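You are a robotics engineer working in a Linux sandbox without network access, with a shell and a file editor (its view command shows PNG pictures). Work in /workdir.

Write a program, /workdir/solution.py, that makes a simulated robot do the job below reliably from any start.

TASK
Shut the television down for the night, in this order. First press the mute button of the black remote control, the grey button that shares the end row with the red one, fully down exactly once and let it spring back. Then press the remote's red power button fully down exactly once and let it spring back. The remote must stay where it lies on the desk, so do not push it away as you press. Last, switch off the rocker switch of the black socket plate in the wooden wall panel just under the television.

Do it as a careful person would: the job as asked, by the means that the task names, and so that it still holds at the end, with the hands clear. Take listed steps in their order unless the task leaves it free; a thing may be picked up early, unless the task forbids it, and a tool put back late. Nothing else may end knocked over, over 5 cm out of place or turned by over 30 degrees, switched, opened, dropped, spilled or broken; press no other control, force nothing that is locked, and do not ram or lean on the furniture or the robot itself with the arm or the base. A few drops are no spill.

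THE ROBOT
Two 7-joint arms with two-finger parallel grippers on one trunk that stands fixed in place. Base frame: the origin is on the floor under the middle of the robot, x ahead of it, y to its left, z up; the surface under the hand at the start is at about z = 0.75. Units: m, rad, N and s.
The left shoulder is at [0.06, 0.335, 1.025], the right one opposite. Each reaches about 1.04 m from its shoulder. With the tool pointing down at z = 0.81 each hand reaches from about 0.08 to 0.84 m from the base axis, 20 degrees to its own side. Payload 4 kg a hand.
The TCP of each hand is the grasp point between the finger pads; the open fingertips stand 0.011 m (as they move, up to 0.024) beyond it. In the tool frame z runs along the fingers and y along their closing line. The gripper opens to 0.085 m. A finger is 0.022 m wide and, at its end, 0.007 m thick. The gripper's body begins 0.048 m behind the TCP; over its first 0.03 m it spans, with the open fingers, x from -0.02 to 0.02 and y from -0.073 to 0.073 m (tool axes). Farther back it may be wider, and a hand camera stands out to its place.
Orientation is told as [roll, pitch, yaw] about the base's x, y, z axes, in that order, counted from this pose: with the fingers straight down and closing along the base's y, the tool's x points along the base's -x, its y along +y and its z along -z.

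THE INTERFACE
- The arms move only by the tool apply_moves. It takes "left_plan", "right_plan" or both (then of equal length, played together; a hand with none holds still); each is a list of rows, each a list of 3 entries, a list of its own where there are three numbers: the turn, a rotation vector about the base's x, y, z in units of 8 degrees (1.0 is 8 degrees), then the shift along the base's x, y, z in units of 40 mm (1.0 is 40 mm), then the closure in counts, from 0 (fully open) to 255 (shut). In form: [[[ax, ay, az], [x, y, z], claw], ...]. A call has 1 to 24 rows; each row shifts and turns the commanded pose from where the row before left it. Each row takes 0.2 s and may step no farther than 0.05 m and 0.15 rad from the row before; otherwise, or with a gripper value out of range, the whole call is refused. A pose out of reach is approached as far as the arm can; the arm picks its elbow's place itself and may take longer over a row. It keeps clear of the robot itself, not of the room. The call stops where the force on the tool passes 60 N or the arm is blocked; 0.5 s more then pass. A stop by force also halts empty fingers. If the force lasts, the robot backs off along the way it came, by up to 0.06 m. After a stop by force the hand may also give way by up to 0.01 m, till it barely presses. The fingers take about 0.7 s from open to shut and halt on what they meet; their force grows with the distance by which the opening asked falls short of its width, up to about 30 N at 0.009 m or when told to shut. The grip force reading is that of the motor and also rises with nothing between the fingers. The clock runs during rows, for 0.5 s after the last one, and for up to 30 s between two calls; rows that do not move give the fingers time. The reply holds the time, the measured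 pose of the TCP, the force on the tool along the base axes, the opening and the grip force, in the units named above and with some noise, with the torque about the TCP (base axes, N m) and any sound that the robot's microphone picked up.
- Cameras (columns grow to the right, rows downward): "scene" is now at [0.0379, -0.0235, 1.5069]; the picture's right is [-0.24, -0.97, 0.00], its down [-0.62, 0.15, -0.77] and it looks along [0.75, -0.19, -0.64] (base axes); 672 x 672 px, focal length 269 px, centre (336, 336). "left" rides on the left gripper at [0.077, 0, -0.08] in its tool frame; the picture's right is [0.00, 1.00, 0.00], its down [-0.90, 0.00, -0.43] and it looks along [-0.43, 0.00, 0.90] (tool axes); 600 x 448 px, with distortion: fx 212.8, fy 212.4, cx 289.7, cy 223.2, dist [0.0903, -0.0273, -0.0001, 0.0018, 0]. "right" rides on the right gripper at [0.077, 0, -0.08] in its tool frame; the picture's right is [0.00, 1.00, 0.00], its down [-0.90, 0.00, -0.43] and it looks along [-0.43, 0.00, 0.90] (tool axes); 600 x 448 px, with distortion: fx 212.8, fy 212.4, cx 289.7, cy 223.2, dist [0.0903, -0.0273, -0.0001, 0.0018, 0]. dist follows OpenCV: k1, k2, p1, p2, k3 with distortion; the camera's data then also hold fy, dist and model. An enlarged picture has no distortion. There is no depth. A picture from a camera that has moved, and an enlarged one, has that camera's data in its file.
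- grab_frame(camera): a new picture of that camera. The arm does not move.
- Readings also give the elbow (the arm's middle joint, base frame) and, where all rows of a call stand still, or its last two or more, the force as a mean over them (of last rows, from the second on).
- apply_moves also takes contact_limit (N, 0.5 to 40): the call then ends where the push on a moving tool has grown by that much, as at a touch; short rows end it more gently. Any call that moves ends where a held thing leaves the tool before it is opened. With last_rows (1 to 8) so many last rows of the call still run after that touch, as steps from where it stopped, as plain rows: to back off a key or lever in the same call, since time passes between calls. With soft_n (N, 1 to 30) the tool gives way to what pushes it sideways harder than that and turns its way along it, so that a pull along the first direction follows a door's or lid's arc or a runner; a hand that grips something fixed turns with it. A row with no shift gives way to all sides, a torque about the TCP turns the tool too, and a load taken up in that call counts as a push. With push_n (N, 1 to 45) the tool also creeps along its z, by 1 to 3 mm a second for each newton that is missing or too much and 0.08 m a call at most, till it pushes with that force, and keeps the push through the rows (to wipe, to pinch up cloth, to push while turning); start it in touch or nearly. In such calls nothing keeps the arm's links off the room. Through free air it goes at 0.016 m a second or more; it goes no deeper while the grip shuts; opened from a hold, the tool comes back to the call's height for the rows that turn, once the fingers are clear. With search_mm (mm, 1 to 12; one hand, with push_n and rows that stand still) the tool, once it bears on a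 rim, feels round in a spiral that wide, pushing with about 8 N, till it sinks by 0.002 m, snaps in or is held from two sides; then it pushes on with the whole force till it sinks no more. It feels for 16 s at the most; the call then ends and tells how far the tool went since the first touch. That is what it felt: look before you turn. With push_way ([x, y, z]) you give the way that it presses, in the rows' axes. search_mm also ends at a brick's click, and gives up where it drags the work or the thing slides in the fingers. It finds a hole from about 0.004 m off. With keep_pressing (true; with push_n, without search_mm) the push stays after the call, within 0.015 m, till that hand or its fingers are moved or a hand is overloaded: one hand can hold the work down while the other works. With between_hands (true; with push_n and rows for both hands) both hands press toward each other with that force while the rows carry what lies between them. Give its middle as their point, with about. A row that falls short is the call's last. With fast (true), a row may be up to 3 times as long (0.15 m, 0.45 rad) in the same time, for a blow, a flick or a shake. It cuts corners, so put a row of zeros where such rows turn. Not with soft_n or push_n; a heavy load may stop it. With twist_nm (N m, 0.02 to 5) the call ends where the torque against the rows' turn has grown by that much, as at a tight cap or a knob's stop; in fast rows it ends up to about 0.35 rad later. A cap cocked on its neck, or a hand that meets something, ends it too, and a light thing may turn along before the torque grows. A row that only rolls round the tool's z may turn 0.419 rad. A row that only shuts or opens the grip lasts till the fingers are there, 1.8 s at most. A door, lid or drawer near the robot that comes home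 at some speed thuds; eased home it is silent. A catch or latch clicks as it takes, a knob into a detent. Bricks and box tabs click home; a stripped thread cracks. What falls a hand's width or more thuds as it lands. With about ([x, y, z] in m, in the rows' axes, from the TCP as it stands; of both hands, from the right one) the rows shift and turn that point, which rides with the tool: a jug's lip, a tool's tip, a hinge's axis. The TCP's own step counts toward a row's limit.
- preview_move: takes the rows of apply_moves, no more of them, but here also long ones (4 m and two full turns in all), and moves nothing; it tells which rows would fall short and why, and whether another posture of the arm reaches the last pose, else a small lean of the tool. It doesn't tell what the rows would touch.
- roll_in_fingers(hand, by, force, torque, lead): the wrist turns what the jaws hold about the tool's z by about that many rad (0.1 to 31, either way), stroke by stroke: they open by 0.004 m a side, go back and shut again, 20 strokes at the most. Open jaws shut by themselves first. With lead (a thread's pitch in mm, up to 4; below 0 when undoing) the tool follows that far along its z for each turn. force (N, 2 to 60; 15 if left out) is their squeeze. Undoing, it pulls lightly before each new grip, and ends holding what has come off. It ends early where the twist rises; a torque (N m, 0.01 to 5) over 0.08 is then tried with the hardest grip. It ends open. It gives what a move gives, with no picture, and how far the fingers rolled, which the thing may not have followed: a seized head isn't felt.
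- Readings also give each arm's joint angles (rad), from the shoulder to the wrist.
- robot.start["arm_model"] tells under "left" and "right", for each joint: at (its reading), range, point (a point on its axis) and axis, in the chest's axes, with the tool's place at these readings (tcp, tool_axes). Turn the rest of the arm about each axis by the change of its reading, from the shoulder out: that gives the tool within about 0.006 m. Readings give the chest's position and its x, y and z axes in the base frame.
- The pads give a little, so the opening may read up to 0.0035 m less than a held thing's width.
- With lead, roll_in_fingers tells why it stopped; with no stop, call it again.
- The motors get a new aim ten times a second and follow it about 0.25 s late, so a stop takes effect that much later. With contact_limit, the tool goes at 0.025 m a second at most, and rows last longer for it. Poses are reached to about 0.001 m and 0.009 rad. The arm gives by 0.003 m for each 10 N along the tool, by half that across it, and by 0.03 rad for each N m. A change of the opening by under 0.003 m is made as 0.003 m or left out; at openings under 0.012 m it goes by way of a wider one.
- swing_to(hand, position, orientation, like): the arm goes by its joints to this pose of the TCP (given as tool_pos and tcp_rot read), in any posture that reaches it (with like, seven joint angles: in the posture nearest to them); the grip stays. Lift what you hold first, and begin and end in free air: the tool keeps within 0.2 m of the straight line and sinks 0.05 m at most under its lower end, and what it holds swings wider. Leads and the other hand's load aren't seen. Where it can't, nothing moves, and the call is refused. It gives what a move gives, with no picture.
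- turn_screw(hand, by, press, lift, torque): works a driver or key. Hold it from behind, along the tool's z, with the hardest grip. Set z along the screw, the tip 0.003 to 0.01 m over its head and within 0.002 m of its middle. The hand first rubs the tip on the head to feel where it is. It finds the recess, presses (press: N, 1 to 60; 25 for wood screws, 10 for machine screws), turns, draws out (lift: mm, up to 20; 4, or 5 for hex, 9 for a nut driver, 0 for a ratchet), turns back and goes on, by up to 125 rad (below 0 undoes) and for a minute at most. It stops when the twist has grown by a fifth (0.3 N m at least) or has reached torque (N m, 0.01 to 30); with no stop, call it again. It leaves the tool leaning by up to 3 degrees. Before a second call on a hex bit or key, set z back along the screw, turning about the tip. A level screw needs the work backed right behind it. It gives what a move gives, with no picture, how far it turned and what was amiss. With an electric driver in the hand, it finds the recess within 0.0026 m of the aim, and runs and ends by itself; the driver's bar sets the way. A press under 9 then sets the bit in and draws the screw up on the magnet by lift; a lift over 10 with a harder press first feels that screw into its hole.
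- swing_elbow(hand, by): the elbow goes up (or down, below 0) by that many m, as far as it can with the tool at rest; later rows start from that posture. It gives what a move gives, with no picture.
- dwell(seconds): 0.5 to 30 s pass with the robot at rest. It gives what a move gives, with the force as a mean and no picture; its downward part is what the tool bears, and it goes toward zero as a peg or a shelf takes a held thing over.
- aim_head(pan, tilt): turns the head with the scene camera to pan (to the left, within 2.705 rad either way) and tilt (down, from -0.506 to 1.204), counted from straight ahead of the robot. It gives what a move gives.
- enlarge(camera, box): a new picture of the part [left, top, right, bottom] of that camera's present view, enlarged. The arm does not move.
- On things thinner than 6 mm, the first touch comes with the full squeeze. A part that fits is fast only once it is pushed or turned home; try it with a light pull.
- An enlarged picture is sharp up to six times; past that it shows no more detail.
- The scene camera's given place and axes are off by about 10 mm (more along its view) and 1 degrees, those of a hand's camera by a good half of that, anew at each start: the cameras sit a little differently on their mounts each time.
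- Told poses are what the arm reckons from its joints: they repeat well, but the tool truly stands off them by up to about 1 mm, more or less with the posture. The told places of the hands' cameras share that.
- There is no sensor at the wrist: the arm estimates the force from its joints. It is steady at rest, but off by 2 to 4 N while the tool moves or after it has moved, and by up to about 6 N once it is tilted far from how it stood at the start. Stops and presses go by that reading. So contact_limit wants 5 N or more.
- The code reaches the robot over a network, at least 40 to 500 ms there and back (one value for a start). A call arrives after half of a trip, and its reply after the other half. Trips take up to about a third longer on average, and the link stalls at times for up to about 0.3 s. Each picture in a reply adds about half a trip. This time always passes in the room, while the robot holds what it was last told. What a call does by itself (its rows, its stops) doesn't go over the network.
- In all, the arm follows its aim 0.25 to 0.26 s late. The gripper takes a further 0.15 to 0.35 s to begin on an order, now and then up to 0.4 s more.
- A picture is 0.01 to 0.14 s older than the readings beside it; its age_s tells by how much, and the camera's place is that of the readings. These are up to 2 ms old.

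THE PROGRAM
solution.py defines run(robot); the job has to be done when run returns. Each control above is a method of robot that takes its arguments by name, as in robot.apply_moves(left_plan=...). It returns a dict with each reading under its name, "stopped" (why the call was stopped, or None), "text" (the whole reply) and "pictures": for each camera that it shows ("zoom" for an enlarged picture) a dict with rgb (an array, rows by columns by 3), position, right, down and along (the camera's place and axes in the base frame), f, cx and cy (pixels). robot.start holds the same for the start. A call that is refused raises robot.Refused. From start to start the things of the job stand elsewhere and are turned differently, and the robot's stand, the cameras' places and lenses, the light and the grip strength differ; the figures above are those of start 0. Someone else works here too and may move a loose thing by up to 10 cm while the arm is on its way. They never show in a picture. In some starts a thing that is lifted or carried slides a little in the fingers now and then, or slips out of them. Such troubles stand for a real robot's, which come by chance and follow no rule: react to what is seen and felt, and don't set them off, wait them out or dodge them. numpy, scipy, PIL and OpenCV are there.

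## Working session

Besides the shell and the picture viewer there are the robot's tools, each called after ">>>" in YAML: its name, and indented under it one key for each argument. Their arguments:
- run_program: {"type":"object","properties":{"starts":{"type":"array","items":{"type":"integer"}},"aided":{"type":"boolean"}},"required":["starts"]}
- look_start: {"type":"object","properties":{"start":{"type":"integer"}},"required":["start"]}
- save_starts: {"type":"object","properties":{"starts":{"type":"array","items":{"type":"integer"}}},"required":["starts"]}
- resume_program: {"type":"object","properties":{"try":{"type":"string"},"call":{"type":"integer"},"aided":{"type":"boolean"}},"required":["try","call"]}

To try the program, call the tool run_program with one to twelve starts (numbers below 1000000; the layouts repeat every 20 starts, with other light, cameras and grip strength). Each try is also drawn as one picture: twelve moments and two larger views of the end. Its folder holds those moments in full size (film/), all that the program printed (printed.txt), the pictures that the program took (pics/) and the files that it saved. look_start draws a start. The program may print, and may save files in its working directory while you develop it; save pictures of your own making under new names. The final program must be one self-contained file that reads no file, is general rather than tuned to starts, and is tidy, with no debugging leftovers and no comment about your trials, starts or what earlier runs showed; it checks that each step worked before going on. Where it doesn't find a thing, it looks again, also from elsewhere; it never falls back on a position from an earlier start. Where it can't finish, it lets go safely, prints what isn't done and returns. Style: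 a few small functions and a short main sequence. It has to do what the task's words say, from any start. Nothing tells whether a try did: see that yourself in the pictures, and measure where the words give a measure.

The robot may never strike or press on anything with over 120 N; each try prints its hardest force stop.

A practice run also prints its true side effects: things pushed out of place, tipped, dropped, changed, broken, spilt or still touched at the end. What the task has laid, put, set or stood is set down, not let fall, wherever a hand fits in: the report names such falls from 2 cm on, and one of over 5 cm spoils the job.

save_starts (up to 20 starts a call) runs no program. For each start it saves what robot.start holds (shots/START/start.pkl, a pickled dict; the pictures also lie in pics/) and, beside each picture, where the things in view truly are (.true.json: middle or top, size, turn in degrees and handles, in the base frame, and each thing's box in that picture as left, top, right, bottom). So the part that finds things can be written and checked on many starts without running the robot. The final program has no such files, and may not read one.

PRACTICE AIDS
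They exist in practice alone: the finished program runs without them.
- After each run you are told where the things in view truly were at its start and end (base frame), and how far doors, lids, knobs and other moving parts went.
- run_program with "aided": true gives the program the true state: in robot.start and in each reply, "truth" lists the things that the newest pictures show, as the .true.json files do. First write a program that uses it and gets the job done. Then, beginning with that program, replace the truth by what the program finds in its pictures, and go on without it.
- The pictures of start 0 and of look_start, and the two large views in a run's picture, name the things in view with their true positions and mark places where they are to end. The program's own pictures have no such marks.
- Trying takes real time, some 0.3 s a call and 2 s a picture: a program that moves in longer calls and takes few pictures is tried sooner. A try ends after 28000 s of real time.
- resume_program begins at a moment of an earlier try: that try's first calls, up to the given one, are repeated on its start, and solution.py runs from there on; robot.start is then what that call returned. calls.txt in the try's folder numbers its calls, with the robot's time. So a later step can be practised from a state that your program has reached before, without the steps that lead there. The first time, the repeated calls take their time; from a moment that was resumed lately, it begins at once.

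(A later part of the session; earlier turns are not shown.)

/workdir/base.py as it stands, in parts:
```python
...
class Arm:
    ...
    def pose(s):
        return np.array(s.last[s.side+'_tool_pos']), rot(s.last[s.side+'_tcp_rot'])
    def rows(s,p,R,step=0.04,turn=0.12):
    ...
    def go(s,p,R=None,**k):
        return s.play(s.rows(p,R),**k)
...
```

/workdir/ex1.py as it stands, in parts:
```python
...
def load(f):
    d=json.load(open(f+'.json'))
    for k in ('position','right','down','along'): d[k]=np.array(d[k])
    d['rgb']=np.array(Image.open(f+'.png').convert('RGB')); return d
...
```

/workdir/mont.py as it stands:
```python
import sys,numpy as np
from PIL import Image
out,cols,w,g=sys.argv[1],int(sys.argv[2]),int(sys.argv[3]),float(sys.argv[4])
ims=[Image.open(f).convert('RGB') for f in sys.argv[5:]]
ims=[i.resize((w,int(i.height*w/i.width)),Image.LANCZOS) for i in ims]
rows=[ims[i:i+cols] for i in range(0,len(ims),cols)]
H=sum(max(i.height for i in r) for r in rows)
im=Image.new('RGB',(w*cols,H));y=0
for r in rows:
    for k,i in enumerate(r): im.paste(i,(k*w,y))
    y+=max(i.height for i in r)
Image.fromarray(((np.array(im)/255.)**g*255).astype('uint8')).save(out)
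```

View /workdir/pics/a.png

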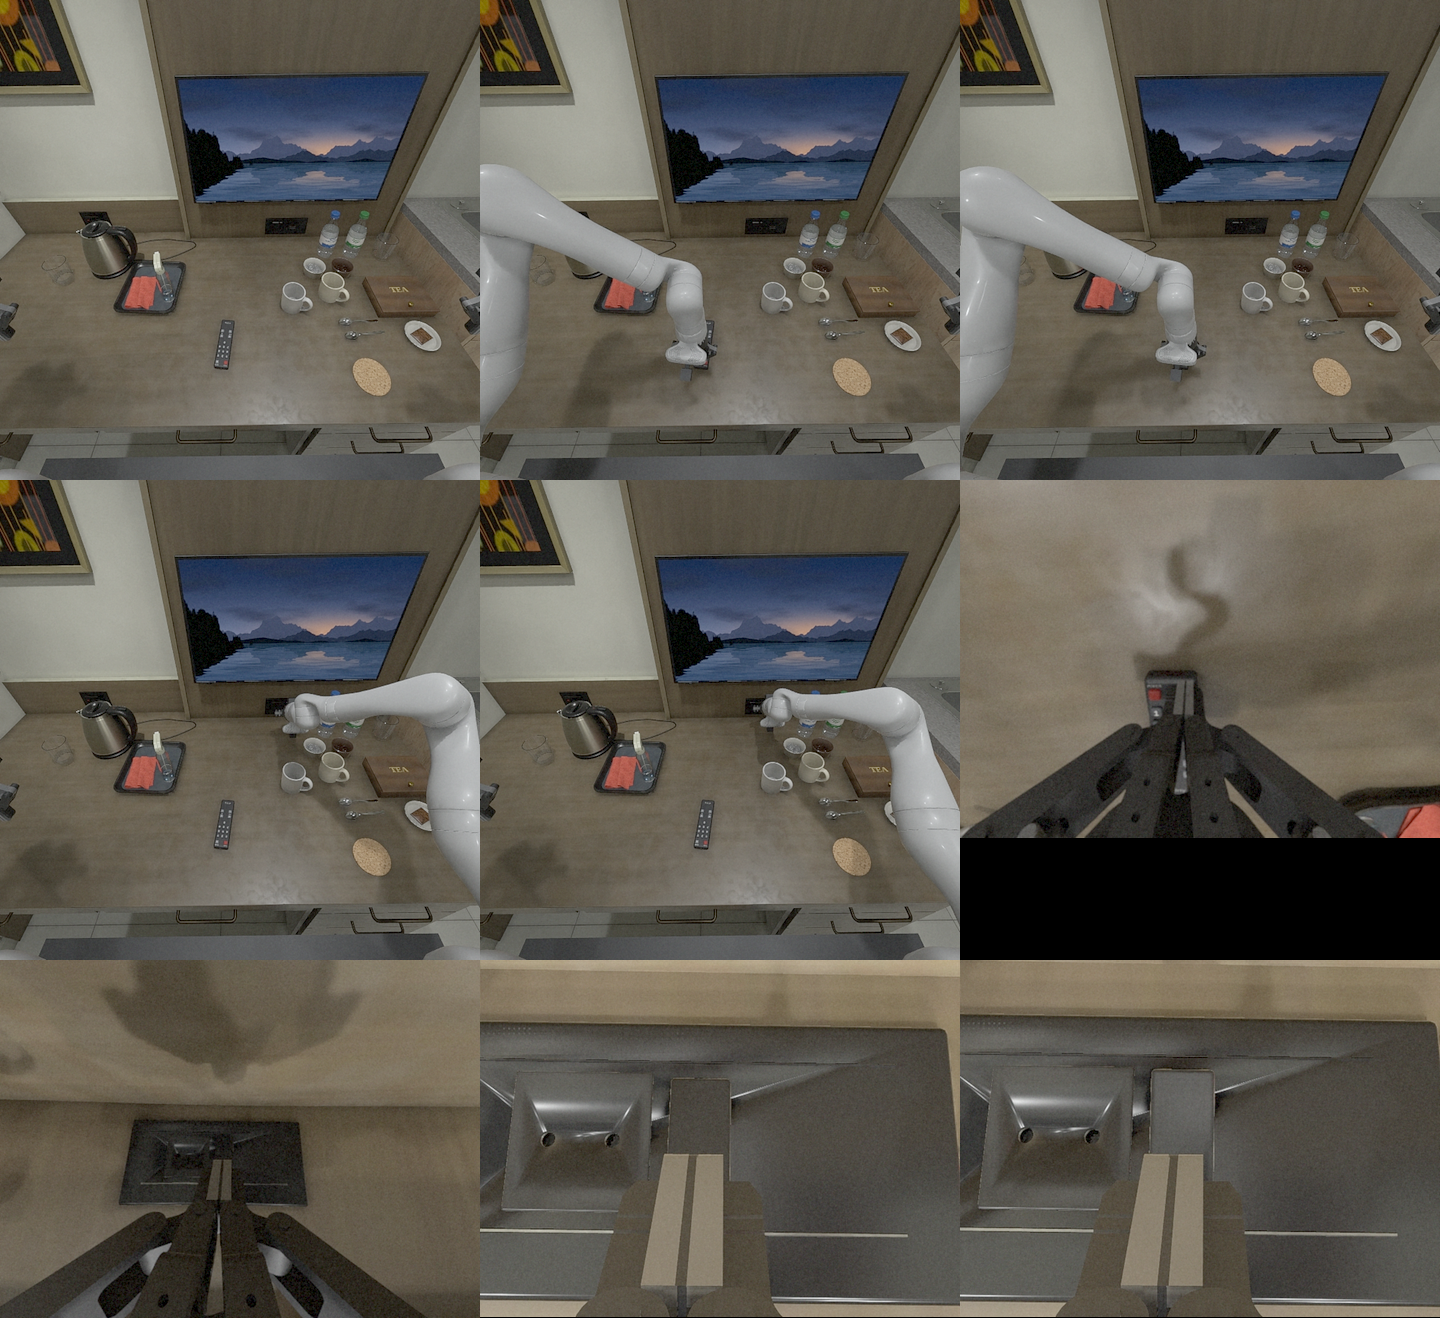

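```bash
cd /workdir; cat > solution.py <<'E'
"""Shut the television down: mute button, power button, then the socket's rocker switch.

The head camera finds the remote and the socket plate roughly. A hand then looks at
its target from several turned poses, which gives the target's place together with the
error of the hand camera's mounting, and presses with one edge of the shut fingertips.
"""
from collections import namedtuple

import cv2
import numpy as np
from scipy.ndimage import map_coordinates, maximum_filter
from scipy.optimize import least_squares
from scipy.spatial.transform import Rotation

MM = 0.001
X, Y, Z = np.eye(3)

# The robot. EDGE is the fingertips' edge that presses; points are in the tool frame.
FINGERS_DOWN = np.diag([-1.0, 1.0, -1.0])
EDGE = np.array([-0.011, 0.0, 0.024])
WRIST = np.array([0.0, 0.0, -0.31])
SHOULDER = np.array([0.06, 0.335, 1.025])
PARK = np.array([0.30, 0.52, 1.06])
WRIST_REACH = (0.32, 0.70)
SHUT = 255
TRUE_MOUNT = np.zeros(6)
MOUNT_SPREAD = np.array([0.006] * 3 + [0.01] * 3)

# The things. Button tops are given from the middle of the remote's end row.
DESK_Z = 0.75
BUTTON_Z = DESK_Z + 0.021
POWER, MUTE = 0, 1
BUTTONS = MM * np.array(
    [(-12.5, 0, 0), (12.5, 0, 0), (0, -59, 0)]
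    + [(x, y, 0) for y in (-17, -31, -45) for x in (-12.5, 0, 12.5)]
    + [(x, y, 0) for y in (-80, -97) for x in (-12.5, 12.5)])
MARK = np.zeros((1, 3))
PLATE_WIDTH, PLATE_HEIGHT = 0.186, 0.088
PRESS_N = 8.0

# place is (x, y, z, yaw); mount is the hand camera's error, as a shift and a turn.
Fix = namedtuple("Fix", "place mount")


class Trouble(Exception):
    """A step did not work, but may be tried again."""


# ---------------------------------------------------------------- moving

def tool_axes(angles):
    """Tool orientation for a heading, a lean and a twist about the fingers."""
    yaw, pitch, twist = angles
    return Rotation.from_euler("ZYZ", [yaw, pitch, twist]).as_matrix() @ FINGERS_DOWN


def backed_off(point, angles, distance):
    return point - distance * tool_axes(angles)[:, 2]


class Hand:
    """One arm, steered by the pressing edge of its shut fingers."""

    def __init__(self, robot, side):
        self.robot, self.side = robot, side
        self.sign = 1 if side == "left" else -1
        self.shoulder = SHOULDER * [1, self.sign, 1]
        self.reply = robot.start
        self.angles = np.zeros(3)
        self.way_out = []

    def read(self, name):
        return np.array(self.reply[f"{self.side}_{name}"])

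    def axes(self):
        return Rotation.from_euler("xyz", self.read("tcp_rot")).as_matrix() @ FINGERS_DOWN

    def edge(self):
        return self.read("tool_pos") + self.axes() @ EDGE

    def stretch(self, point, angles):
        """How far the wrist is from the shoulder with the edge at this point."""
        return np.linalg.norm(point + tool_axes(angles) @ (WRIST - EDGE) - self.shoulder)

    def play(self, steps, grip=SHUT):
        """Run (turn, shift) steps and tell whether a click was heard."""
        rows = [[(turn / np.radians(8)).tolist(), (shift / 0.04).tolist(), grip]
                for turn, shift in steps]
        clicked = False
        for i in range(0, len(rows), 24):
            self.reply = self.robot.apply_moves(**{f"{self.side}_plan": rows[i:i + 24]})
            clicked |= "click" in str(self.reply.get("heard"))
            if self.reply["stopped"]:
                raise Trouble(f"the {self.side} hand was stopped: {self.reply['stopped']}")
        return clicked

    def shift(self, by, step=0.03, rest=0, grip=SHUT):
        count = max(1, int(np.ceil(np.linalg.norm(by) / step)))
        still = np.zeros(3)
        return self.play([(still, by / count)] * count + [(still, still)] * rest, grip)

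    def move(self, point, angles):
        """Take the edge to a point in a straight line, turning the hand on the way."""
        start, first = self.edge(), self.angles
        tcp, axes = self.read("tool_pos"), self.axes()
        count = 1 + int(max(np.linalg.norm(point - start) / 0.035,
                            np.abs(angles - first).sum() / 0.12))
        steps = []
        for part in np.arange(1, count + 1) / count:
            next_axes = tool_axes(first + part * (angles - first))
            next_tcp = start + part * (point - start) - next_axes @ EDGE
            steps.append((Rotation.from_matrix(next_axes @ axes.T).as_rotvec(), next_tcp - tcp))
            tcp, axes = next_tcp, next_axes
        self.play(steps)
        self.angles = angles
        if np.linalg.norm(self.edge() - point) > 0.01:
            raise Trouble(f"the {self.side} hand did not reach {point.round(3)}")

    def settle(self, point):
        """Take out what a move has left of error."""
        for _ in range(3):
            self.shift(point - self.edge(), rest=2)
            if np.linalg.norm(point - self.edge()) < 0.6 * MM:
                break

    def park(self):
        """Back out along the fingers until above the things, then go to the side."""
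        rise = PARK[2] - self.edge()[2]
        if rise > 0.02:
            back = -self.axes()[:, 2]
            self.shift(back * rise / back[2], grip=SHUT if self.read("width") < 0.04 else 0)
        self.move(PARK * [1, self.sign, 1], np.zeros(3))


# ---------------------------------------------------------------- seeing

def project(picture, points, mount=TRUE_MOUNT):
    """The pixels of base-frame points."""
    axes = np.array([picture["right"], picture["down"], picture["along"]])
    axes = Rotation.from_rotvec(mount[3:]).as_matrix() @ axes
    local = (points - picture["position"]) @ axes.T + mount[:3]
    flat = local[..., :2] / np.maximum(local[..., 2:], 0.01)
    if "dist" in picture:
        r2 = np.minimum((flat ** 2).sum(-1, keepdims=True), 3.0)
        flat = flat * (1 + picture["dist"][0] * r2 + picture["dist"][1] * r2 ** 2)
    return flat * picture["f"] + [picture["cx"], picture["cy"]]


def grab(robot, camera):
    return robot.grab_frame(camera=camera)["pictures"][camera]


def zoom(robot, camera, picture, point, radius):
    """An enlarged picture of what lies within radius of a point."""
    size = np.array(picture["rgb"].shape[1::-1])
    half = radius * picture["f"] / np.linalg.norm(point - picture["position"])
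    half = np.clip(half * size / size[1], size / 12, size / 2)
    middle = np.clip(project(picture, point), half, size - half)
    box = np.concatenate([middle - half, middle + half]).astype(int).tolist()
    return robot.enlarge(camera=camera, box=box)["pictures"]["zoom"]


class FlatView:
    """A picture redrawn to scale on a square of a plane that is spanned by two axes."""

    def __init__(self, picture, middle, axes, radius, cell, mount=TRUE_MOUNT):
        self.axes, self.cell = np.array(axes), cell
        count = int(2 * radius / cell) + 1
        self.corner = middle - radius * self.axes.sum(0)
        pixels = project(picture, self.point(np.moveaxis(np.indices((count, count)), 0, -1)), mount)
        self.seen = ((pixels > 0) & (pixels < picture["rgb"].shape[1::-1])).all(-1)
        self.rgb = cv2.remap(picture["rgb"].astype(np.float32), pixels.astype(np.float32), None,
                             cv2.INTER_LINEAR, borderMode=cv2.BORDER_REPLICATE)

    def point(self, cells):
        return self.corner + self.cell * np.asarray(cells) @ self.axes

    def sample(self, image, points):
        cells = (points - self.corner) @ self.axes.T / self.cell
        return map_coordinates(image, np.moveaxis(cells, -1, 0), order=1)

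    def blur(self, image, sigma):
        return cv2.GaussianBlur(image, (0, 0), sigma / self.cell)

    def bright_spots(self):
        """High on the buttons and their signs, whatever the light."""
        level = np.log(self.blur(self.rgb[..., 0], 0.6 * MM) + 15)
        return self.blur(level, 1.8 * MM) - self.blur(level, 4 * MM)

    def red_spots(self, sigma):
        """High on small red things that lie on a dark, colourless ground."""
        red, green, _ = np.moveaxis(self.blur(self.rgb, sigma), -1, 0)
        tint = np.log((red + 15) / (green + 15))
        ring = np.ones((int(6 * sigma / self.cell) | 1,) * 2, np.uint8)
        ring[1:-1, 1:-1] = 0
        return (tint - cv2.dilate(tint, ring)) * self.seen

    def peaks(self, image, least, count):
        """The points of the highest local maxima, best first."""
        cells = np.argwhere((image == maximum_filter(image, int(0.01 / self.cell))) & (image > least))
        return self.point(cells[np.argsort(-image[tuple(cells.T)])[:count]])


def placed(shape, place):
    return place[:3] + Rotation.from_rotvec(place[3] * Z).apply(shape)


def match_remote(picture, around, mount=TRUE_MOUNT):
    """The remote's place, by turning its button pattern about each red spot; or None."""
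    view = FlatView(picture, around, (X, Y), 0.16, 0.7 * MM, mount)
    spots = view.bright_spots()
    face = MM * np.mgrid[-16:17:2, -104:5:2, 0:1].reshape(3, -1).T
    pattern = np.exp(-((face[:, None] - BUTTONS) ** 2).sum(-1) / (2 * (2.8 * MM) ** 2)).sum(1)
    pattern = (pattern - pattern.mean()) / pattern.std()
    yaws = np.radians(np.arange(0, 360, 1.0))
    turns = Rotation.from_rotvec(np.outer(yaws, Z)).as_matrix()
    best, place = 0.4, None
    for red in view.peaks(view.red_spots(3 * MM), 0.1, 5):
        seen = view.sample(spots, red + (face - BUTTONS[POWER]) @ turns.transpose(0, 2, 1))
        score = (seen * pattern).mean(1) / (seen.std(1) + 0.005)
        i = score.argmax()
        if score[i] > best:
            best, place = score[i], np.append(red - turns[i] @ BUTTONS[POWER], yaws[i])
    print("   match", round(best, 2))  # DEBUG
    return place


def clear_of_fingers(hand, picture, points):
    """Which points the hand's camera sees past its own shut fingers."""
    eye = (picture["position"] - hand.read("tool_pos")) @ hand.axes()
    rays = (points - picture["position"]) @ hand.axes()
    x, y, _ = (eye + rays * (EDGE[2] - eye[2]) / rays[:, 2:]).T
    return (x > 0.024) | ((np.abs(y) > 0.022) & (x > -0.015))


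def sight_buttons(hand, picture, fix):
    """For each button that should show, where it does: a pixel, or None."""
    points = placed(BUTTONS, fix.place)
    view = FlatView(picture, points.mean(0), (X, Y), 0.07, 0.3 * MM, fix.mount)
    spots = view.bright_spots()
    near = MM * np.mgrid[-3.5:3.6:0.1, -3.5:3.6:0.1, 0:1].reshape(3, -1).T
    shown = clear_of_fingers(hand, picture, points) & (view.sample(view.seen * 1.0, points) > 0.9)
    pixels = {}
    for i in np.flatnonzero(shown):
        levels = view.sample(spots, points[i] + near)
        offset = near[levels.argmax()]
        found = levels.max() > 0.02 and np.abs(offset).max() < 3.2 * MM
        pixels[i] = project(picture, points[i] + offset, fix.mount) if found else None
    return pixels


def sight_remote(hand, fix):
    """Look at the remote from above: the picture and its buttons' pixels."""
    middle = placed(BUTTONS, fix.place).mean(0)
    picture = zoom(hand.robot, hand.side, grab(hand.robot, hand.side), middle, 0.1)
    place = match_remote(picture, middle, fix.mount)
    if place is None:
        raise Trouble("the remote is not where it was seen")
    pixels = sight_buttons(hand, picture, Fix(place, fix.mount))
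    return picture, {i: pixel for i, pixel in pixels.items() if pixel is not None}


def sight_mark(hand, fix):
    """Look at the socket plate: the picture and the pixel of the rocker's red mark."""
    picture = zoom(hand.robot, hand.side, grab(hand.robot, hand.side), fix.place[:3], 0.06)
    view = FlatView(picture, fix.place[:3], (Y, Z), 0.075, 0.25 * MM, fix.mount)
    marks = view.peaks(view.red_spots(2.5 * MM), 0.08, 1)
    if not len(marks):
        raise Trouble("the rocker's red mark does not show")
    return picture, {0: project(picture, marks[0], fix.mount)}
E
cat > t1.py <<'E'
from solution import *
import pickle,json
for i in range(20):
    s=pickle.load(open(f'shots/{i}/start.pkl','rb')); pic=s['pictures']['scene']
    r=[t for t in json.load(open(f'shots/{i}/pics/000_scene.true.json'))['things'] if t['name']=='television remote'][0]
    P=placed(np.array([[-0.0125,0.0635,0.012]]),np.array(r['centre']+[np.radians(r['yaw'])]))[0]
    v=FlatView(pic,np.array([0.55,0,BUTTON_Z]),(X,Y),0.5,2*MM)
    im=v.red_spots(4*MM); c=v.peaks(im,0.0,8)
    d=np.linalg.norm(c-P,axis=1)
    print(i,np.argmin(d),round(d.min(),3),np.round(v.sample(im,c),2))
E
python3 t1.py
```

```text
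0 0 0.03 [0.23 0.1  0.07 0.06 0.06 0.06 0.06 0.05]
1 0 0.005 [0.45 0.14 0.09 0.08 0.06 0.05 0.04 0.04]
2 0 0.007 [0.26 0.11 0.05 0.04 0.03 0.03 0.03 0.03]
3 0 0.018 [0.28 0.08 0.07 0.04 0.04 0.04 0.04 0.04]
4 0 0.016 [0.3  0.08 0.04 0.03 0.03 0.03 0.03 0.03]
5 0 0.01 [0.4  0.12 0.05 0.05 0.04 0.04 0.04 0.04]
6 0 0.016 [0.36 0.07 0.06 0.06 0.05 0.05 0.04 0.04]
7 0 0.017 [0.31 0.11 0.09 0.09 0.07 0.07 0.07 0.06]
8 0 0.018 [0.42 0.05 0.05 0.05 0.04 0.04 0.03 0.03]
9 0 0.025 [0.36 0.15 0.08 0.05 0.04 0.04 0.03 0.03]
10 0 0.002 [0.4  0.08 0.07 0.06 0.06 0.05 0.05 0.05]
11 0 0.009 [0.28 0.14 0.07 0.05 0.05 0.04 0.04 0.04]
12 0 0.02 [0.35 0.09 0.05 0.04 0.03 0.03 0.03 0.02]
13 0 0.033 [0.39 0.11 0.05 0.04 0.03 0.03 0.03 0.03]
14 0 0.008 [0.24 0.09 0.05 0.03 0.03 0.03 0.03 0.03]
15 0 0.003 [0.37 0.07 0.05 0.05 0.04 0.04 0.03 0.03]
16 0 0.021 [0.35 0.07 0.06 0.05 0.04 0.04 0.04 0.04]
17 0 0.014 [0.37 0.04 0.04 0.03 0.03 0.02 0.02 0.02]
18 0 0.004 [0.36 0.11 0.09 0.05 0.04 0.04 0.03 0.03]
19 0 0.016 [0.32 0.14 0.1  0.03 0.03 0.03 0.03 0.03]
```

```bash
cd /workdir; cat >> solution.py <<'E'


# ---------------------------------------------------------------- finding

def spot_remote(robot, camera):
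    """Enlarge the likeliest red spots on the desk until one is the remote's."""
    picture = grab(robot, camera)
    view = FlatView(picture, np.array([0.55, 0, BUTTON_Z]), (X, Y), 0.55, 2 * MM)
    for red in view.peaks(view.red_spots(4 * MM), 0.06, 3):
        place = match_remote(zoom(robot, camera, picture, red, 0.14), red)
        if place is not None:
            return place
    return None


def find_remote(robot, hands):
    """Search with the head, then with each hand from above the desk."""
    for pan in (0.0, 0.4, -0.4):
        robot.aim_head(pan=pan, tilt=0.8)
        place = spot_remote(robot, "scene")
        if place is not None:
            return place
    for hand in hands:
        for x in (0.45, 0.72):
            hand.move(np.array([x, 0.15 * hand.sign, PARK[2]]), np.radians([0, -20, 0]))
            place = spot_remote(robot, hand.side)
            if place is not None:
                hand.park()
                return place
        hand.park()
    raise Trouble("the remote was not found")


def patches(view, mask):
    """Middle, size and fill of each patch of a mask, largest first."""
    mask = cv2.morphologyEx(mask.astype(np.uint8), cv2.MORPH_OPEN, np.ones((5, 5)))
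    stats = cv2.connectedComponentsWithStats(mask)[2][1:]
    return [(view.point([top + (rows - 1) / 2, left + (columns - 1) / 2]),
             view.cell * np.array([rows, columns]), area / (rows * columns))
            for left, top, columns, rows, area in stats[np.argsort(-stats[:, 4])]]


def dark_plates(picture, middle, radius, cell):
    """Middle and width of the dark oblongs with the plate's proportions on a plane ahead."""
    view = FlatView(picture, middle, (Y, Z), radius, cell)
    red = view.blur(view.rgb[..., 0], cell)
    side = int(0.13 / cell) | 1
    ground = cv2.morphologyEx(red, cv2.MORPH_CLOSE, np.ones((1, side)))
    return [(point, size[0]) for point, size, fill in patches(view, red < 0.62 * ground)
            if fill > 0.7 and 0.1 < size[0] < 0.3
            and 0.75 < size[0] / size[1] / (PLATE_WIDTH / PLATE_HEIGHT) < 1.3]


def spot_plate(robot):
    """The middle of the black plate under the lit screen; its width tells how far it is."""
    picture = grab(robot, "scene")
    eye = picture["position"]
    ahead = eye + X - 0.45 * Z
    view = FlatView(picture, ahead, (Y, Z), 0.9, 4 * MM)
    red, _, blue = np.moveaxis(view.blur(view.rgb, 8 * MM), -1, 0)
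    for screen, size, _ in patches(view, (blue > 1.3 * red + 5) & view.seen)[:1]:
        under = screen - size[1] / 2 * Z
        for point, _ in dark_plates(picture, under, size[0] / 2, 3 * MM):
            if 0 < under[2] - point[2] < 0.3:
                close = zoom(robot, "scene", picture, point, 0.17)
                for middle, width in dark_plates(close, point, 0.15, MM):
                    return eye + (middle - eye) * PLATE_WIDTH / width
    return None


def find_plate(robot):
    for pan, tilt in ((0.0, 0.55), (-0.35, 0.5), (0.35, 0.5)):
        robot.aim_head(pan=pan, tilt=tilt)
        middle = spot_plate(robot)
        if middle is not None:
            return np.append(middle, 0.0)
    raise Trouble("the socket plate was not found")


# ---------------------------------------------------------------- measuring

def fit(shape, guess, sightings):
    """The place and camera error that suit all sightings, and the worst view's misfit."""
    def misses(values):
        points = placed(shape, values[:4])
        return [(project(picture, points[list(pixels)], values[4:]) - list(pixels.values())).ravel()
                * np.linalg.norm(values[:3] - picture["position"]) / picture["f"]
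                for picture, pixels in sightings]

    def residuals(values):
        return np.concatenate([np.concatenate(misses(values)) / (0.3 * MM),
                               (values[:3] - guess[:3]) / 0.03, [(values[3] - guess[3]) / 0.3],
                               values[4:] / MOUNT_SPREAD])

    values = least_squares(residuals, np.append(guess, TRUE_MOUNT), x_scale=0.01).x
    return Fix(values[:4], values[4:]), max(np.sqrt(np.mean(m ** 2)) for m in misses(values))


def survey(hand, shape, guess, sight, views):
    """Sight a thing from each (distance, angles) view and fit its place."""
    fix, sightings = Fix(guess, TRUE_MOUNT), []
    for distance, angles in views:
        hand.move(backed_off(fix.place[:3], angles, distance), angles)
        sightings.append(sight(hand, fix))
        if len(sightings[-1][1]) < len(shape) / 3:
            raise Trouble("too little of the thing shows")
        fix, misfit = fit(shape, guess, sightings)
        print("   view", len(sightings[-1][1]), (fix.place * 1000).round(1), (fix.mount * 1000).round(1), round(misfit * 1000, 2), hand.read("joint angles").round(1))  # DEBUG
        if misfit > 1.2 * MM:
            raise Trouble("the views disagree: the thing may have been moved")
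    return fix


def remote_views(hand, point, angles):
    """Views from above the tall things: one with another lean, then twisted ones."""
    def view(lean, twist):
        turned = angles + np.radians([0, lean, twist * hand.sign])
        return 0.23 / np.cos(turned[1]), turned

    def strain(lean):
        distance, turned = view(lean, 0)
        return abs(hand.stretch(backed_off(point, turned, distance), turned) - np.mean(WRIST_REACH))

    return [view(min((-16, 16), key=strain), 0), view(0, 45), view(0, -45), view(0, 0),
            (0.11, angles)]


def choose_stance(hands, point):
    """The hand and the angles to press with: leaning, with the camera on the upper side."""
    for outward in (True, False):
        for lean in np.radians([22, 28, 34, 40]):
            options = []
            for hand in hands:
                ahead = point - hand.shoulder
                yaw = np.arctan2(ahead[1], ahead[0]) + outward * hand.sign * np.pi
                angles = np.array([yaw, lean, 0.0])
                poses = [(0.0, angles)] + remote_views(hand, point, angles)
                spans = [hand.stretch(backed_off(point, a, d), a) for d, a in poses]
                room = min(min(spans) - WRIST_REACH[0], WRIST_REACH[1] - max(spans))
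                options.append((room, hand, angles))
            room, hand, angles = max(options, key=lambda option: option[0])
            if room > 0:
                return hand, angles
    raise Trouble("the remote is out of reach")


# ---------------------------------------------------------------- pressing

def push(hand, way, depth):
    """Push one way, at least depth far and on to a firm stop, then let go.

    Tells whether it clicked, and whether the stop was reached.
    """
    start, free = hand.edge(), hand.read("ft_force")
    clicked, force, gone = False, 0.0, 0.0
    try:
        while force < PRESS_N and gone < depth + 9 * MM:
            step = 1.5 * MM if gone else depth
            gone += step
            clicked |= hand.shift(way * step, step=1.5 * MM, rest=3)
            force = (free - hand.read("ft_force")) @ way
            print("   push", round(gone * 1000, 1), ((hand.edge() - start) * 1000).round(1), (hand.read("ft_force") - free).round(1), clicked, (hand.edge() * 1000).round(1))  # DEBUG
    finally:
        hand.shift(-way * (gone + 8 * MM), step=4 * MM)
    return clicked, force >= PRESS_N


def confirm_remote(hand, fix):
    """Make sure that the buttons in view still are where the fix has them."""
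    picture = grab(hand.robot, hand.side)
    pixels = sight_buttons(hand, picture, fix)
    points = project(picture, placed(BUTTONS, fix.place), fix.mount)
    scale = np.linalg.norm(fix.place[:3] - picture["position"]) / picture["f"]
    good = [pixel is not None and np.linalg.norm(pixel - points[i]) * scale < 2 * MM
            for i, pixel in pixels.items()]
    print("   confirm", {int(i): None if p is None else round(np.linalg.norm(p - points[i]) * scale * 1000, 1).item() for i, p in pixels.items()})  # DEBUG
    if sum(good) < 0.6 * len(good):
        raise Trouble("the remote has been moved")


def press_button(hand, fix, angles, button):
    """Press one button down to its stop and release it; tells whether it bottomed out."""
    top = placed(BUTTONS[button] + MM * Y, fix.place)
    hand.move(backed_off(top, angles, 0.07), angles)
    confirm_remote(hand, fix)
    hand.move(top + 12 * MM * Z, angles)
    hand.settle(top + 6 * MM * Z)
    confirm_remote(hand, fix)
    clicked, firm = push(hand, -Z, 10 * MM)
    if not clicked:
        raise Trouble("the button did not click")
    return firm


def work_remote(robot, hands, buttons):
    """Press the listed buttons in turn, striking each off the list as soon as it clicks."""
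    guess = find_remote(robot, hands)
    hand, angles = choose_stance(hands, guess[:3])
    print("   guess", guess.round(3), hand.side, np.degrees(angles).round())  # DEBUG
    fix = survey(hand, BUTTONS, guess, sight_remote, remote_views(hand, guess[:3], angles))
    while buttons:
        firm = press_button(hand, fix, angles, buttons[0][1])
        name, _ = buttons.pop(0)
        print(f"{name} button pressed" if firm else f"{name} button clicked, but met no stop")


def work_switch(hands, plate):
    """Press the rocker's raised, red-marked half in and see that it stays in."""
    hand = min(hands, key=lambda h: np.linalg.norm(plate[:3] - h.shoulder))
    leans = [np.radians([0, -lean, 0]) for lean in (50, 55, 60)]
    angles = next((a for a in leans if hand.stretch(plate[:3], a) < WRIST_REACH[1] + 0.02), leans[-1])
    twist = np.radians([0, 0, 45 * hand.sign])
    views = [(0.28, angles + np.radians([0, 16, 0])), (0.18, angles + 2 * twist),
             (0.16, angles + twist), (0.14, angles), (0.07, angles)]
    print("   plate", plate.round(3), hand.side, np.degrees(angles).round())  # DEBUG
    fix = survey(hand, MARK, plate, sight_mark, views)
    mark = fix.place[:3]
    hand.move(mark - 15 * MM * X, angles)
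    hand.settle(mark - 7 * MM * X)
    clicked, _ = push(hand, X, 11 * MM)
    hand.move(backed_off(mark, angles, 0.07), angles)
    picture, pixels = sight_mark(hand, fix)
    print("   after", (pixels[0] - project(picture, mark, fix.mount)) * np.linalg.norm(mark - picture["position"]) / picture["f"] * 1000)  # DEBUG
    if not clicked:
        raise Trouble("the rocker did not click")
    print("socket switched off")


def attempt(robot, hands, step, times):
    """Try a step, clearing the hands away after each try; gives its result."""
    for left in reversed(range(times)):
        try:
            return step()
        except (Trouble, robot.Refused) as trouble:
            if not left:
                raise
            print(f"trying again: {trouble}")
        finally:
            for hand in hands:
                if np.linalg.norm(hand.edge() - PARK * [1, hand.sign, 1]) > 0.02:
                    hand.park()


def run(robot):
    hands = [Hand(robot, "left"), Hand(robot, "right")]
    buttons = [("mute", MUTE), ("power", POWER)]
    try:
        for hand in hands:
            hand.park()
        plate = attempt(robot, hands, lambda: find_plate(robot), 1)
        attempt(robot, hands, lambda: work_remote(robot, hands, buttons), 3)
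        attempt(robot, hands, lambda: work_switch(hands, plate), 2)
    except (Trouble, robot.Refused) as trouble:
        undone = [f"the {name} button" for name, _ in buttons] + ["the socket switch"]
        print(f"not done: {', '.join(undone)} ({trouble})")
E
cat > t2.py <<'E'
from solution import *
import pickle,json
class Fake:
    def __init__(s,pic): s.pic=pic
    def grab_frame(s,camera): return {'pictures':{'scene':s.pic}}
    def enlarge(s,camera,box): return {'pictures':{'zoom':s.pic}}
for i in range(20):
    s=pickle.load(open(f'shots/{i}/start.pkl','rb')); pic=s['pictures']['scene']
    r=[t for t in json.load(open(f'shots/{i}/pics/000_scene.true.json'))['things'] if t['name']=='spare socket switch'][0]
    m=spot_plate(Fake(pic)); print(i,None if m is None else (m-r['centre']).round(3),end='; ')
print()
hands=[Hand(type('R',(),{'start':s}),k) for k in ('left','right')]
for x in np.arange(0.2,0.9,0.05):
    o=''
    for y in np.arange(0.4,-0.41,-0.05):
        try:
            h,a=choose_stance(hands,np.array([x,y,0.771])); o+=f' {h.side[0] if abs(a[0])<1.6 else h.side[0].upper()}{np.degrees(a[1]):.0f}'
        except Trouble: o+=' ---'
    print(f'{x:.2f}',o)
E
python3 t2.py; grep -m1 "right joints allow" -r runs/003_start1/printed.txt
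```

```text
0 [-0.009 -0.026  0.032]; 1 [-0.022  0.003  0.033]; 2 [-0.014 -0.     0.023]; 3 [-0.01   0.014  0.008]; 4 [-0.018 -0.01  -0.003]; 5 None; 6 [-0.033  0.002  0.028]; 7 [-0.033  0.008 -0.001]; 8 [-0.014  0.005  0.029]; 9 [-0.041  0.     0.007]; 10 [-0.093  0.004  0.081]; 11 [-0.014  0.004  0.027]; 12 [-0.037 -0.016  0.013]; 13 [-0.044 -0.027  0.002]; 14 [-0.027 -0.006  0.037]; 15 None; 16 [-0.009  0.002  0.033]; 17 [-0.034  0.004  0.013]; 18 [-0.02  -0.01   0.008]; 19 [-0.004  0.007  0.016]; 
0.20  R22 R22 R22 R22 R22 R22 R22 l22 l22 r22 L22 L22 L22 L22 L22 L22 L22
0.25  R22 R22 R22 R22 R22 R22 R22 l22 l22 r22 L22 L22 L22 L22 L22 L22 L22
0.30  R22 R22 R22 R22 R22 R22 R22 R22 l22 L22 L22 L22 L22 L22 L22 L22 L22
0.35  R22 R22 R22 R22 R22 R22 R22 R22 R22 L22 L22 L22 L22 L22 L22 L22 L22
0.40  R22 R22 R22 R22 R22 R22 R22 R22 R22 L22 L22 L22 L22 L22 L22 L22 L22
0.45  R28 R22 R22 R22 R22 R22 R22 R22 R22 L22 L22 L22 L22 L22 L22 L22 L28
0.50  L22 L22 R22 R22 R22 R22 L22 L22 R22 R22 R22 L22 L22 L22 L22 R22 R22
0.55  L22 L22 L22 L22 R22 L22 L22 L22 L22 R22 R22 R22 L22 R22 R22 R22 R22
0.60  L22 L22 L22 L22 L22 L22 R22 L22 R22 R22 L22 R22 R22 R22 R22 R22 R22
0.65  L22 L22 L22 L22 L22 L22 R22 R22 R22 L22 L22 R22 R22 R22 R22 R22 R22
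0.70  L22 L22 L22 L22 L22 L22 L22 L22 L22 R22 R22 R22 R22 R22 R22 R22 R22
0.75  L22 L22 L22 L22 L22 L22 L22 L22 L22 R22 R22 R22 R22 R22 R22 R22 R22
0.80  L22 L22 L22 L22 L22 L22 L22 L22 L22 R22 R22 R22 R22 R22 R22 R22 R22
0.85  L22 L22 L22 L22 L22 L22 L28 L28 L34 R28 R28 R22 R22 R22 R22 R22 R22
```

>>> run_program:
  starts: [0]

```text
start 0: the program ran to its end; ended at 113 s after 77 calls; force stops 0; side effects: none; picture: runs/004_start0/film.png
truly, at the start (base frame, m): remote mute button middle [0.675, -0.032, 0.769], slid to -0.0 (shut 0.0, open 0.002); remote power button middle [0.651, -0.039, 0.769], slid to -0.0 (shut 0.0, open 0.002); spare socket switch middle [0.941, -0.153, 0.814], turned to 14.0 degrees (shut 0.0, open 14.0); television remote middle [0.68, -0.097, 0.759], turned 16.0 degrees; spray trigger middle [0.636, 0.32, 0.917], turned to -0.0 degrees (shut 0.0, open 20.0); spray bottle middle [0.615, 0.314, 0.853], turned -165.0 degrees; mug middle [0.6, -0.285, 0.792], turned -140.0 degrees; mug middle [0.56, -0.145, 0.792], turned -125.0 degrees; teaspoon middle [0.5, -0.345, 0.757], turned 94.0 degrees; teaspoon middle [0.455, -0.35, 0.757], turned 98.0 degrees; remote number one button middle [0.656, -0.055, 0.769], slid to -0.0 (shut 0.0, open 0.002); remote number two button middle [0.668, -0.052, 0.769], slid to -0.0 (shut 0.0, open 0.002); remote number three button middle [0.68, -0.048, 0.769], slid to -0.0 (shut 0.0, open 0.002); coaster middle [0.33, -0.32, 0.753], turned -78.0 degrees; remote number four button middle [0.659, -0.069, 0.769], slid to -0.0 (shut 0.0, open 0.002); remote number five button middle [0.671, -0.065, 0.769], slid to -0.0 (shut 0.0, open 0.002)
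truly, at the end (base frame, m): remote mute button middle [0.674, -0.031, 0.769], slid to -0.0 (shut 0.0, open 0.002); spare socket switch middle [0.941, -0.153, 0.814], turned to -0.0 degrees (shut 0.0, open 14.0); television remote middle [0.679, -0.096, 0.759], turned 16.0 degrees; used tea bag middle [0.445, -0.525, 0.759]; tea bag dish middle [0.445, -0.525, 0.758], turned -90.0 degrees; coaster middle [0.33, -0.32, 0.753], turned -78.0 degrees; teaspoon middle [0.455, -0.35, 0.757], turned 98.0 degrees; tea caddy lid middle [0.587, -0.515, 0.791], turned to -0.0 degrees (shut 0.0, open 100.0); teaspoon middle [0.5, -0.345, 0.757], turned 94.0 degrees; tea caddy middle [0.59, -0.515, 0.768], turned -90.0 degrees
truly, parts that move: remote mute button slides from 0 (shut) to 2 (open) mm: -0 at the start, -0 to 2 on the way, -0 at the end; remote power button slides from 0 (shut) to 2 (open) mm: -0 at the start, -0 to 2 on the way, -0 at the end; spare socket switch turns from 0 (shut) to 14 (open) degrees: 14 at the start, -0 to 14 on the way, -0 at the end; spray trigger turns from 0 (shut) to 20 (open) degrees: -0 at the start, -0 to -0 on the way, -0 at the end; remote number one button slides from 0 (shut) to 2 (open) mm: -0 at the start, -0 to -0 on the way, -0 at the end; remote number two button slides from 0 (shut) to 2 (open) mm: -0 at the start, -0 to -0 on the way, -0 at the end; remote number three button slides from 0 (shut) to 2 (open) mm: -0 at the start, -0 to -0 on the way, -0 at the end; remote number four button slides from 0 (shut) to 2 (open) mm: -0 at the start, -0 to -0 on the way, -0 at the end
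 0.76
   view 16 [662.7 -35.  771.  286.4] [  3.2  -4.3   1.1   2.8 -10.   -1.1] 0.25 [ 0.4  0.5 -0.1  1.3  0.1  0.9 -0.8]
   match 0.77
   view 16 [663.3 -34.9 771.7 280.3] [-1.9 -4.4  3.5  2.   4.5 -6.6] 0.31 [ 0.3  0.5 -0.5  1.4  0.3  0.9  0.5]
   match 0.73
   view 16 [663.3 -34.9 771.7 283.8] [-1.4 -4.4  3.2  2.   2.7 -3.5] 0.32 [ 0.4  0.5 -0.3  1.3  0.2  0.9 -0.1]
   match 0.67
   view 16 [663.4 -35.  771.3 287.9] [-1.7 -2.8  3.   5.6  2.7  1. ] 0.32 [ 0.4  0.7 -0.2  1.4  0.3  0.7 -0.2]
   confirm {1: 0.5, 2: 0.6, 4: 0.7, 5: 0.6, 6: 0.5, 7: 0.4, 8: 0.4, 9: 0.3, 10: 0.6, 11: 0.5, 12: 0.5, 13: 0.2, 14: 0.9, 15: 0.8}
   confirm {2: 1.0, 3: 0.5, 6: 0.8, 7: 0.6, 9: 0.5, 10: 0.9, 11: 0.5, 12: 0.8, 13: 0.7, 14: 1.3, 15: 1.2}
   push 10.0 [-0.1 -0.1 -7.4] [0.  0.9 3.8] True [675.  -30.9 769.4]
   push 11.5 [ 0.4 -0.3 -7.5] [-0.7  1.1  6.2] True [675.6 -31.1 769.3]
   push 13.0 [ 0.6 -0.6 -7.5] [-0.3  1.4  7.2] True [675.7 -31.4 769.3]
   push 14.5 [ 0.7 -0.8 -7.5] [-0.5  0.9  8.1] True [675.8 -31.5 769.3]
mute button pressed
   confirm {0: 1.1, 1: 0.2, 2: 0.5, 3: 0.6, 4: 0.6, 5: 0.1, 6: 0.6, 7: 0.5, 8: 0.4, 9: 0.6, 10: 0.4, 11: 0.4, 12: 0.8, 13: 0.3, 14: 0.7, 15: 0.4}
   confirm {2: 0.7, 7: 0.8, 8: 0.2, 9: 0.6, 10: 0.7, 11: 0.3, 12: 0.8, 13: 0.3, 14: 1.0, 15: 0.5}
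   push 10.0 [ 0.4 -0.4 -7.5] [1.3 0.2 4.1] True [651.5 -38.  769.3]
   push 11.5 [ 0.4 -0.4 -7.6] [-0.6  0.   6.1] True [651.5 -38.1 769.2]
   push 13.0 [ 0.5 -0.5 -7.7] [0.4 0.1 7. ] True [651.6 -38.1 769.1]
   push 14.5 [ 0.6 -0.5 -7.8] [-0.7  0.8  9.3] True [651.7 -38.1 769. ]
power button pressed
   plate [ 0.932 -0.171  0.841  0.   ] right [  0. -50.   0.]
   view 1 [ 933.  -159.3  842.1    0. ] [ 0.5  0.1 -0.  -0.1  0.5  0.1] 0.0 [-0.2  0.8 -1.1  1.1  1.1  1.2  2.3]
   view 1 [ 930.4 -150.8  833.4    0. ] [-5.8  5.6  0.9 -6.3 -4.7 -0.4] 0.01 [-0.   0.8 -0.7  1.5  1.6  0.7  0. ]
   view 1 [ 933.4 -151.6  829.6    0. ] [-5.8  5.9  0.8 -7.1 -2.7  0.8] 0.02 [ 0.   0.8 -0.6  1.5  1.7  0.6  0.7]
   view 1 [ 933.7 -151.7  829.    -0. ] [-5.1  5.8  0.7 -8.1 -4.1  0.9] 0.13 [ 0.   0.8 -0.5  1.5  1.7  0.6  1.5]
   view 1 [ 935.4 -151.9  827.6    0. ] [-4.1  7.7 -5.1 -6.1 -6.4  0.9] 0.19 [ 0.   1.  -0.5  1.3  1.7  0.5  1.6]
   push 11.0 [10.9 -0.2 -0. ] [-3.3 -0.7 -1. ] True [ 939.2 -152.1  827.8]
   push 12.5 [10.9 -0.1 -0. ] [-6.8 -1.4 -0.3] True [ 939.2 -152.   827.8]
   push 14.0 [10.9 -0.  -0.1] [-12.3  -2.4   0.8] True [ 939.2 -152.   827.7]
   after [-0.01729855  1.52042047]
socket switched off
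```

View /workdir/runs/004_start0/film.png

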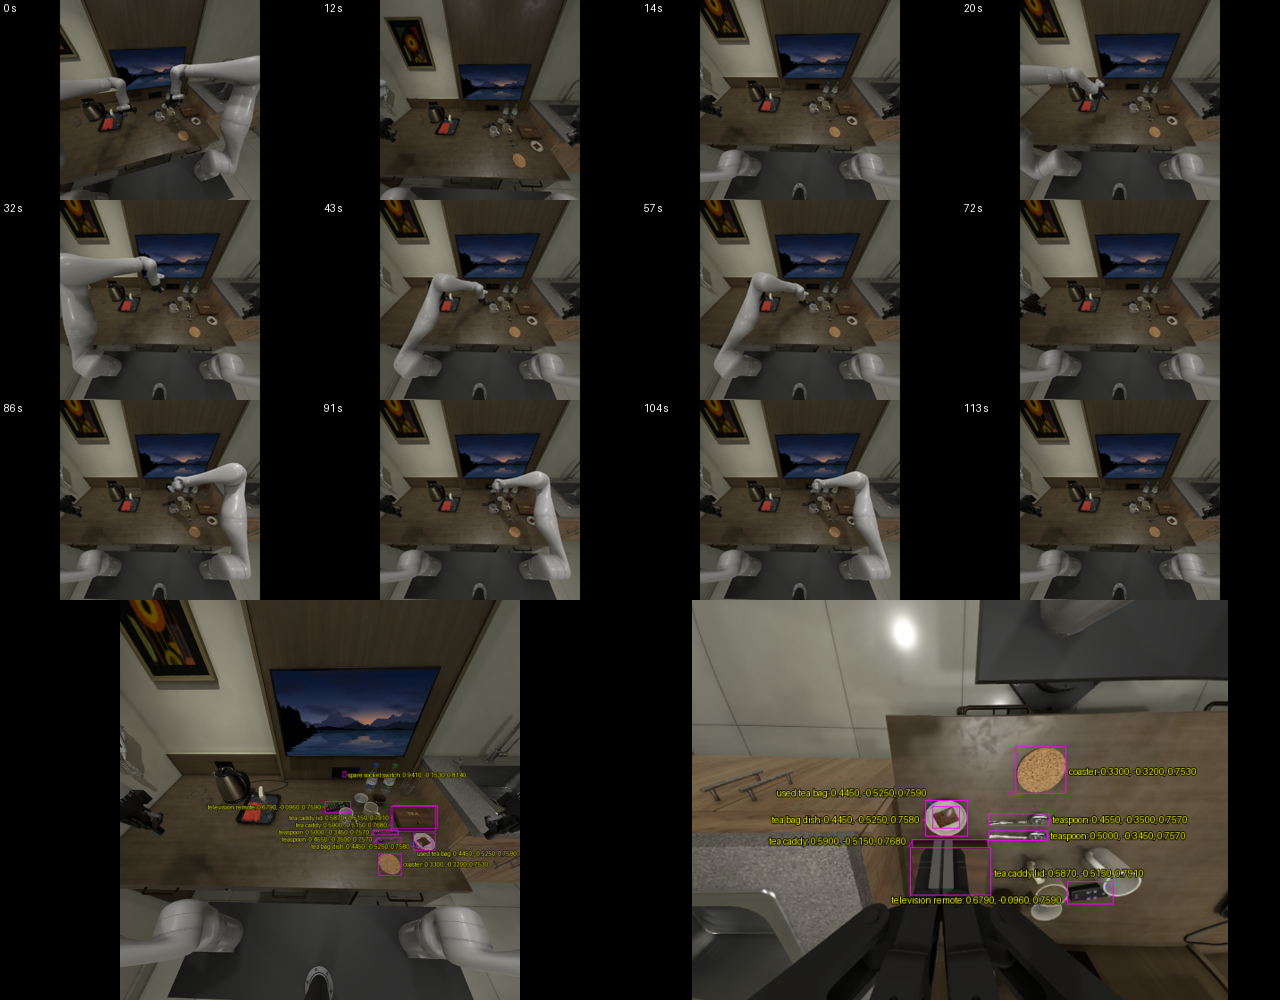

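```bash
cd /workdir; head -5 runs/004_start0/printed.txt; python3 mont.py pics/a.png 4 360 0.7 $(ls runs/004_start0/pics/*zoom.png) $(ls runs/004_start0/pics/*left.png | tail -2)
```

```text
   match 0.79
   guess [ 0.682 -0.047  0.771  0.279] left [148.  22.   0.]
   match 0.75
   view 16 [667.3 -38.7 772.9 288.6] [ 0.   0.3  1.4 -0.9 -4.5  1. ] 0.23 [ 0.2  0.2 -0.4  1.9  0.2  0.4 -0.2]
   match 0.76
```

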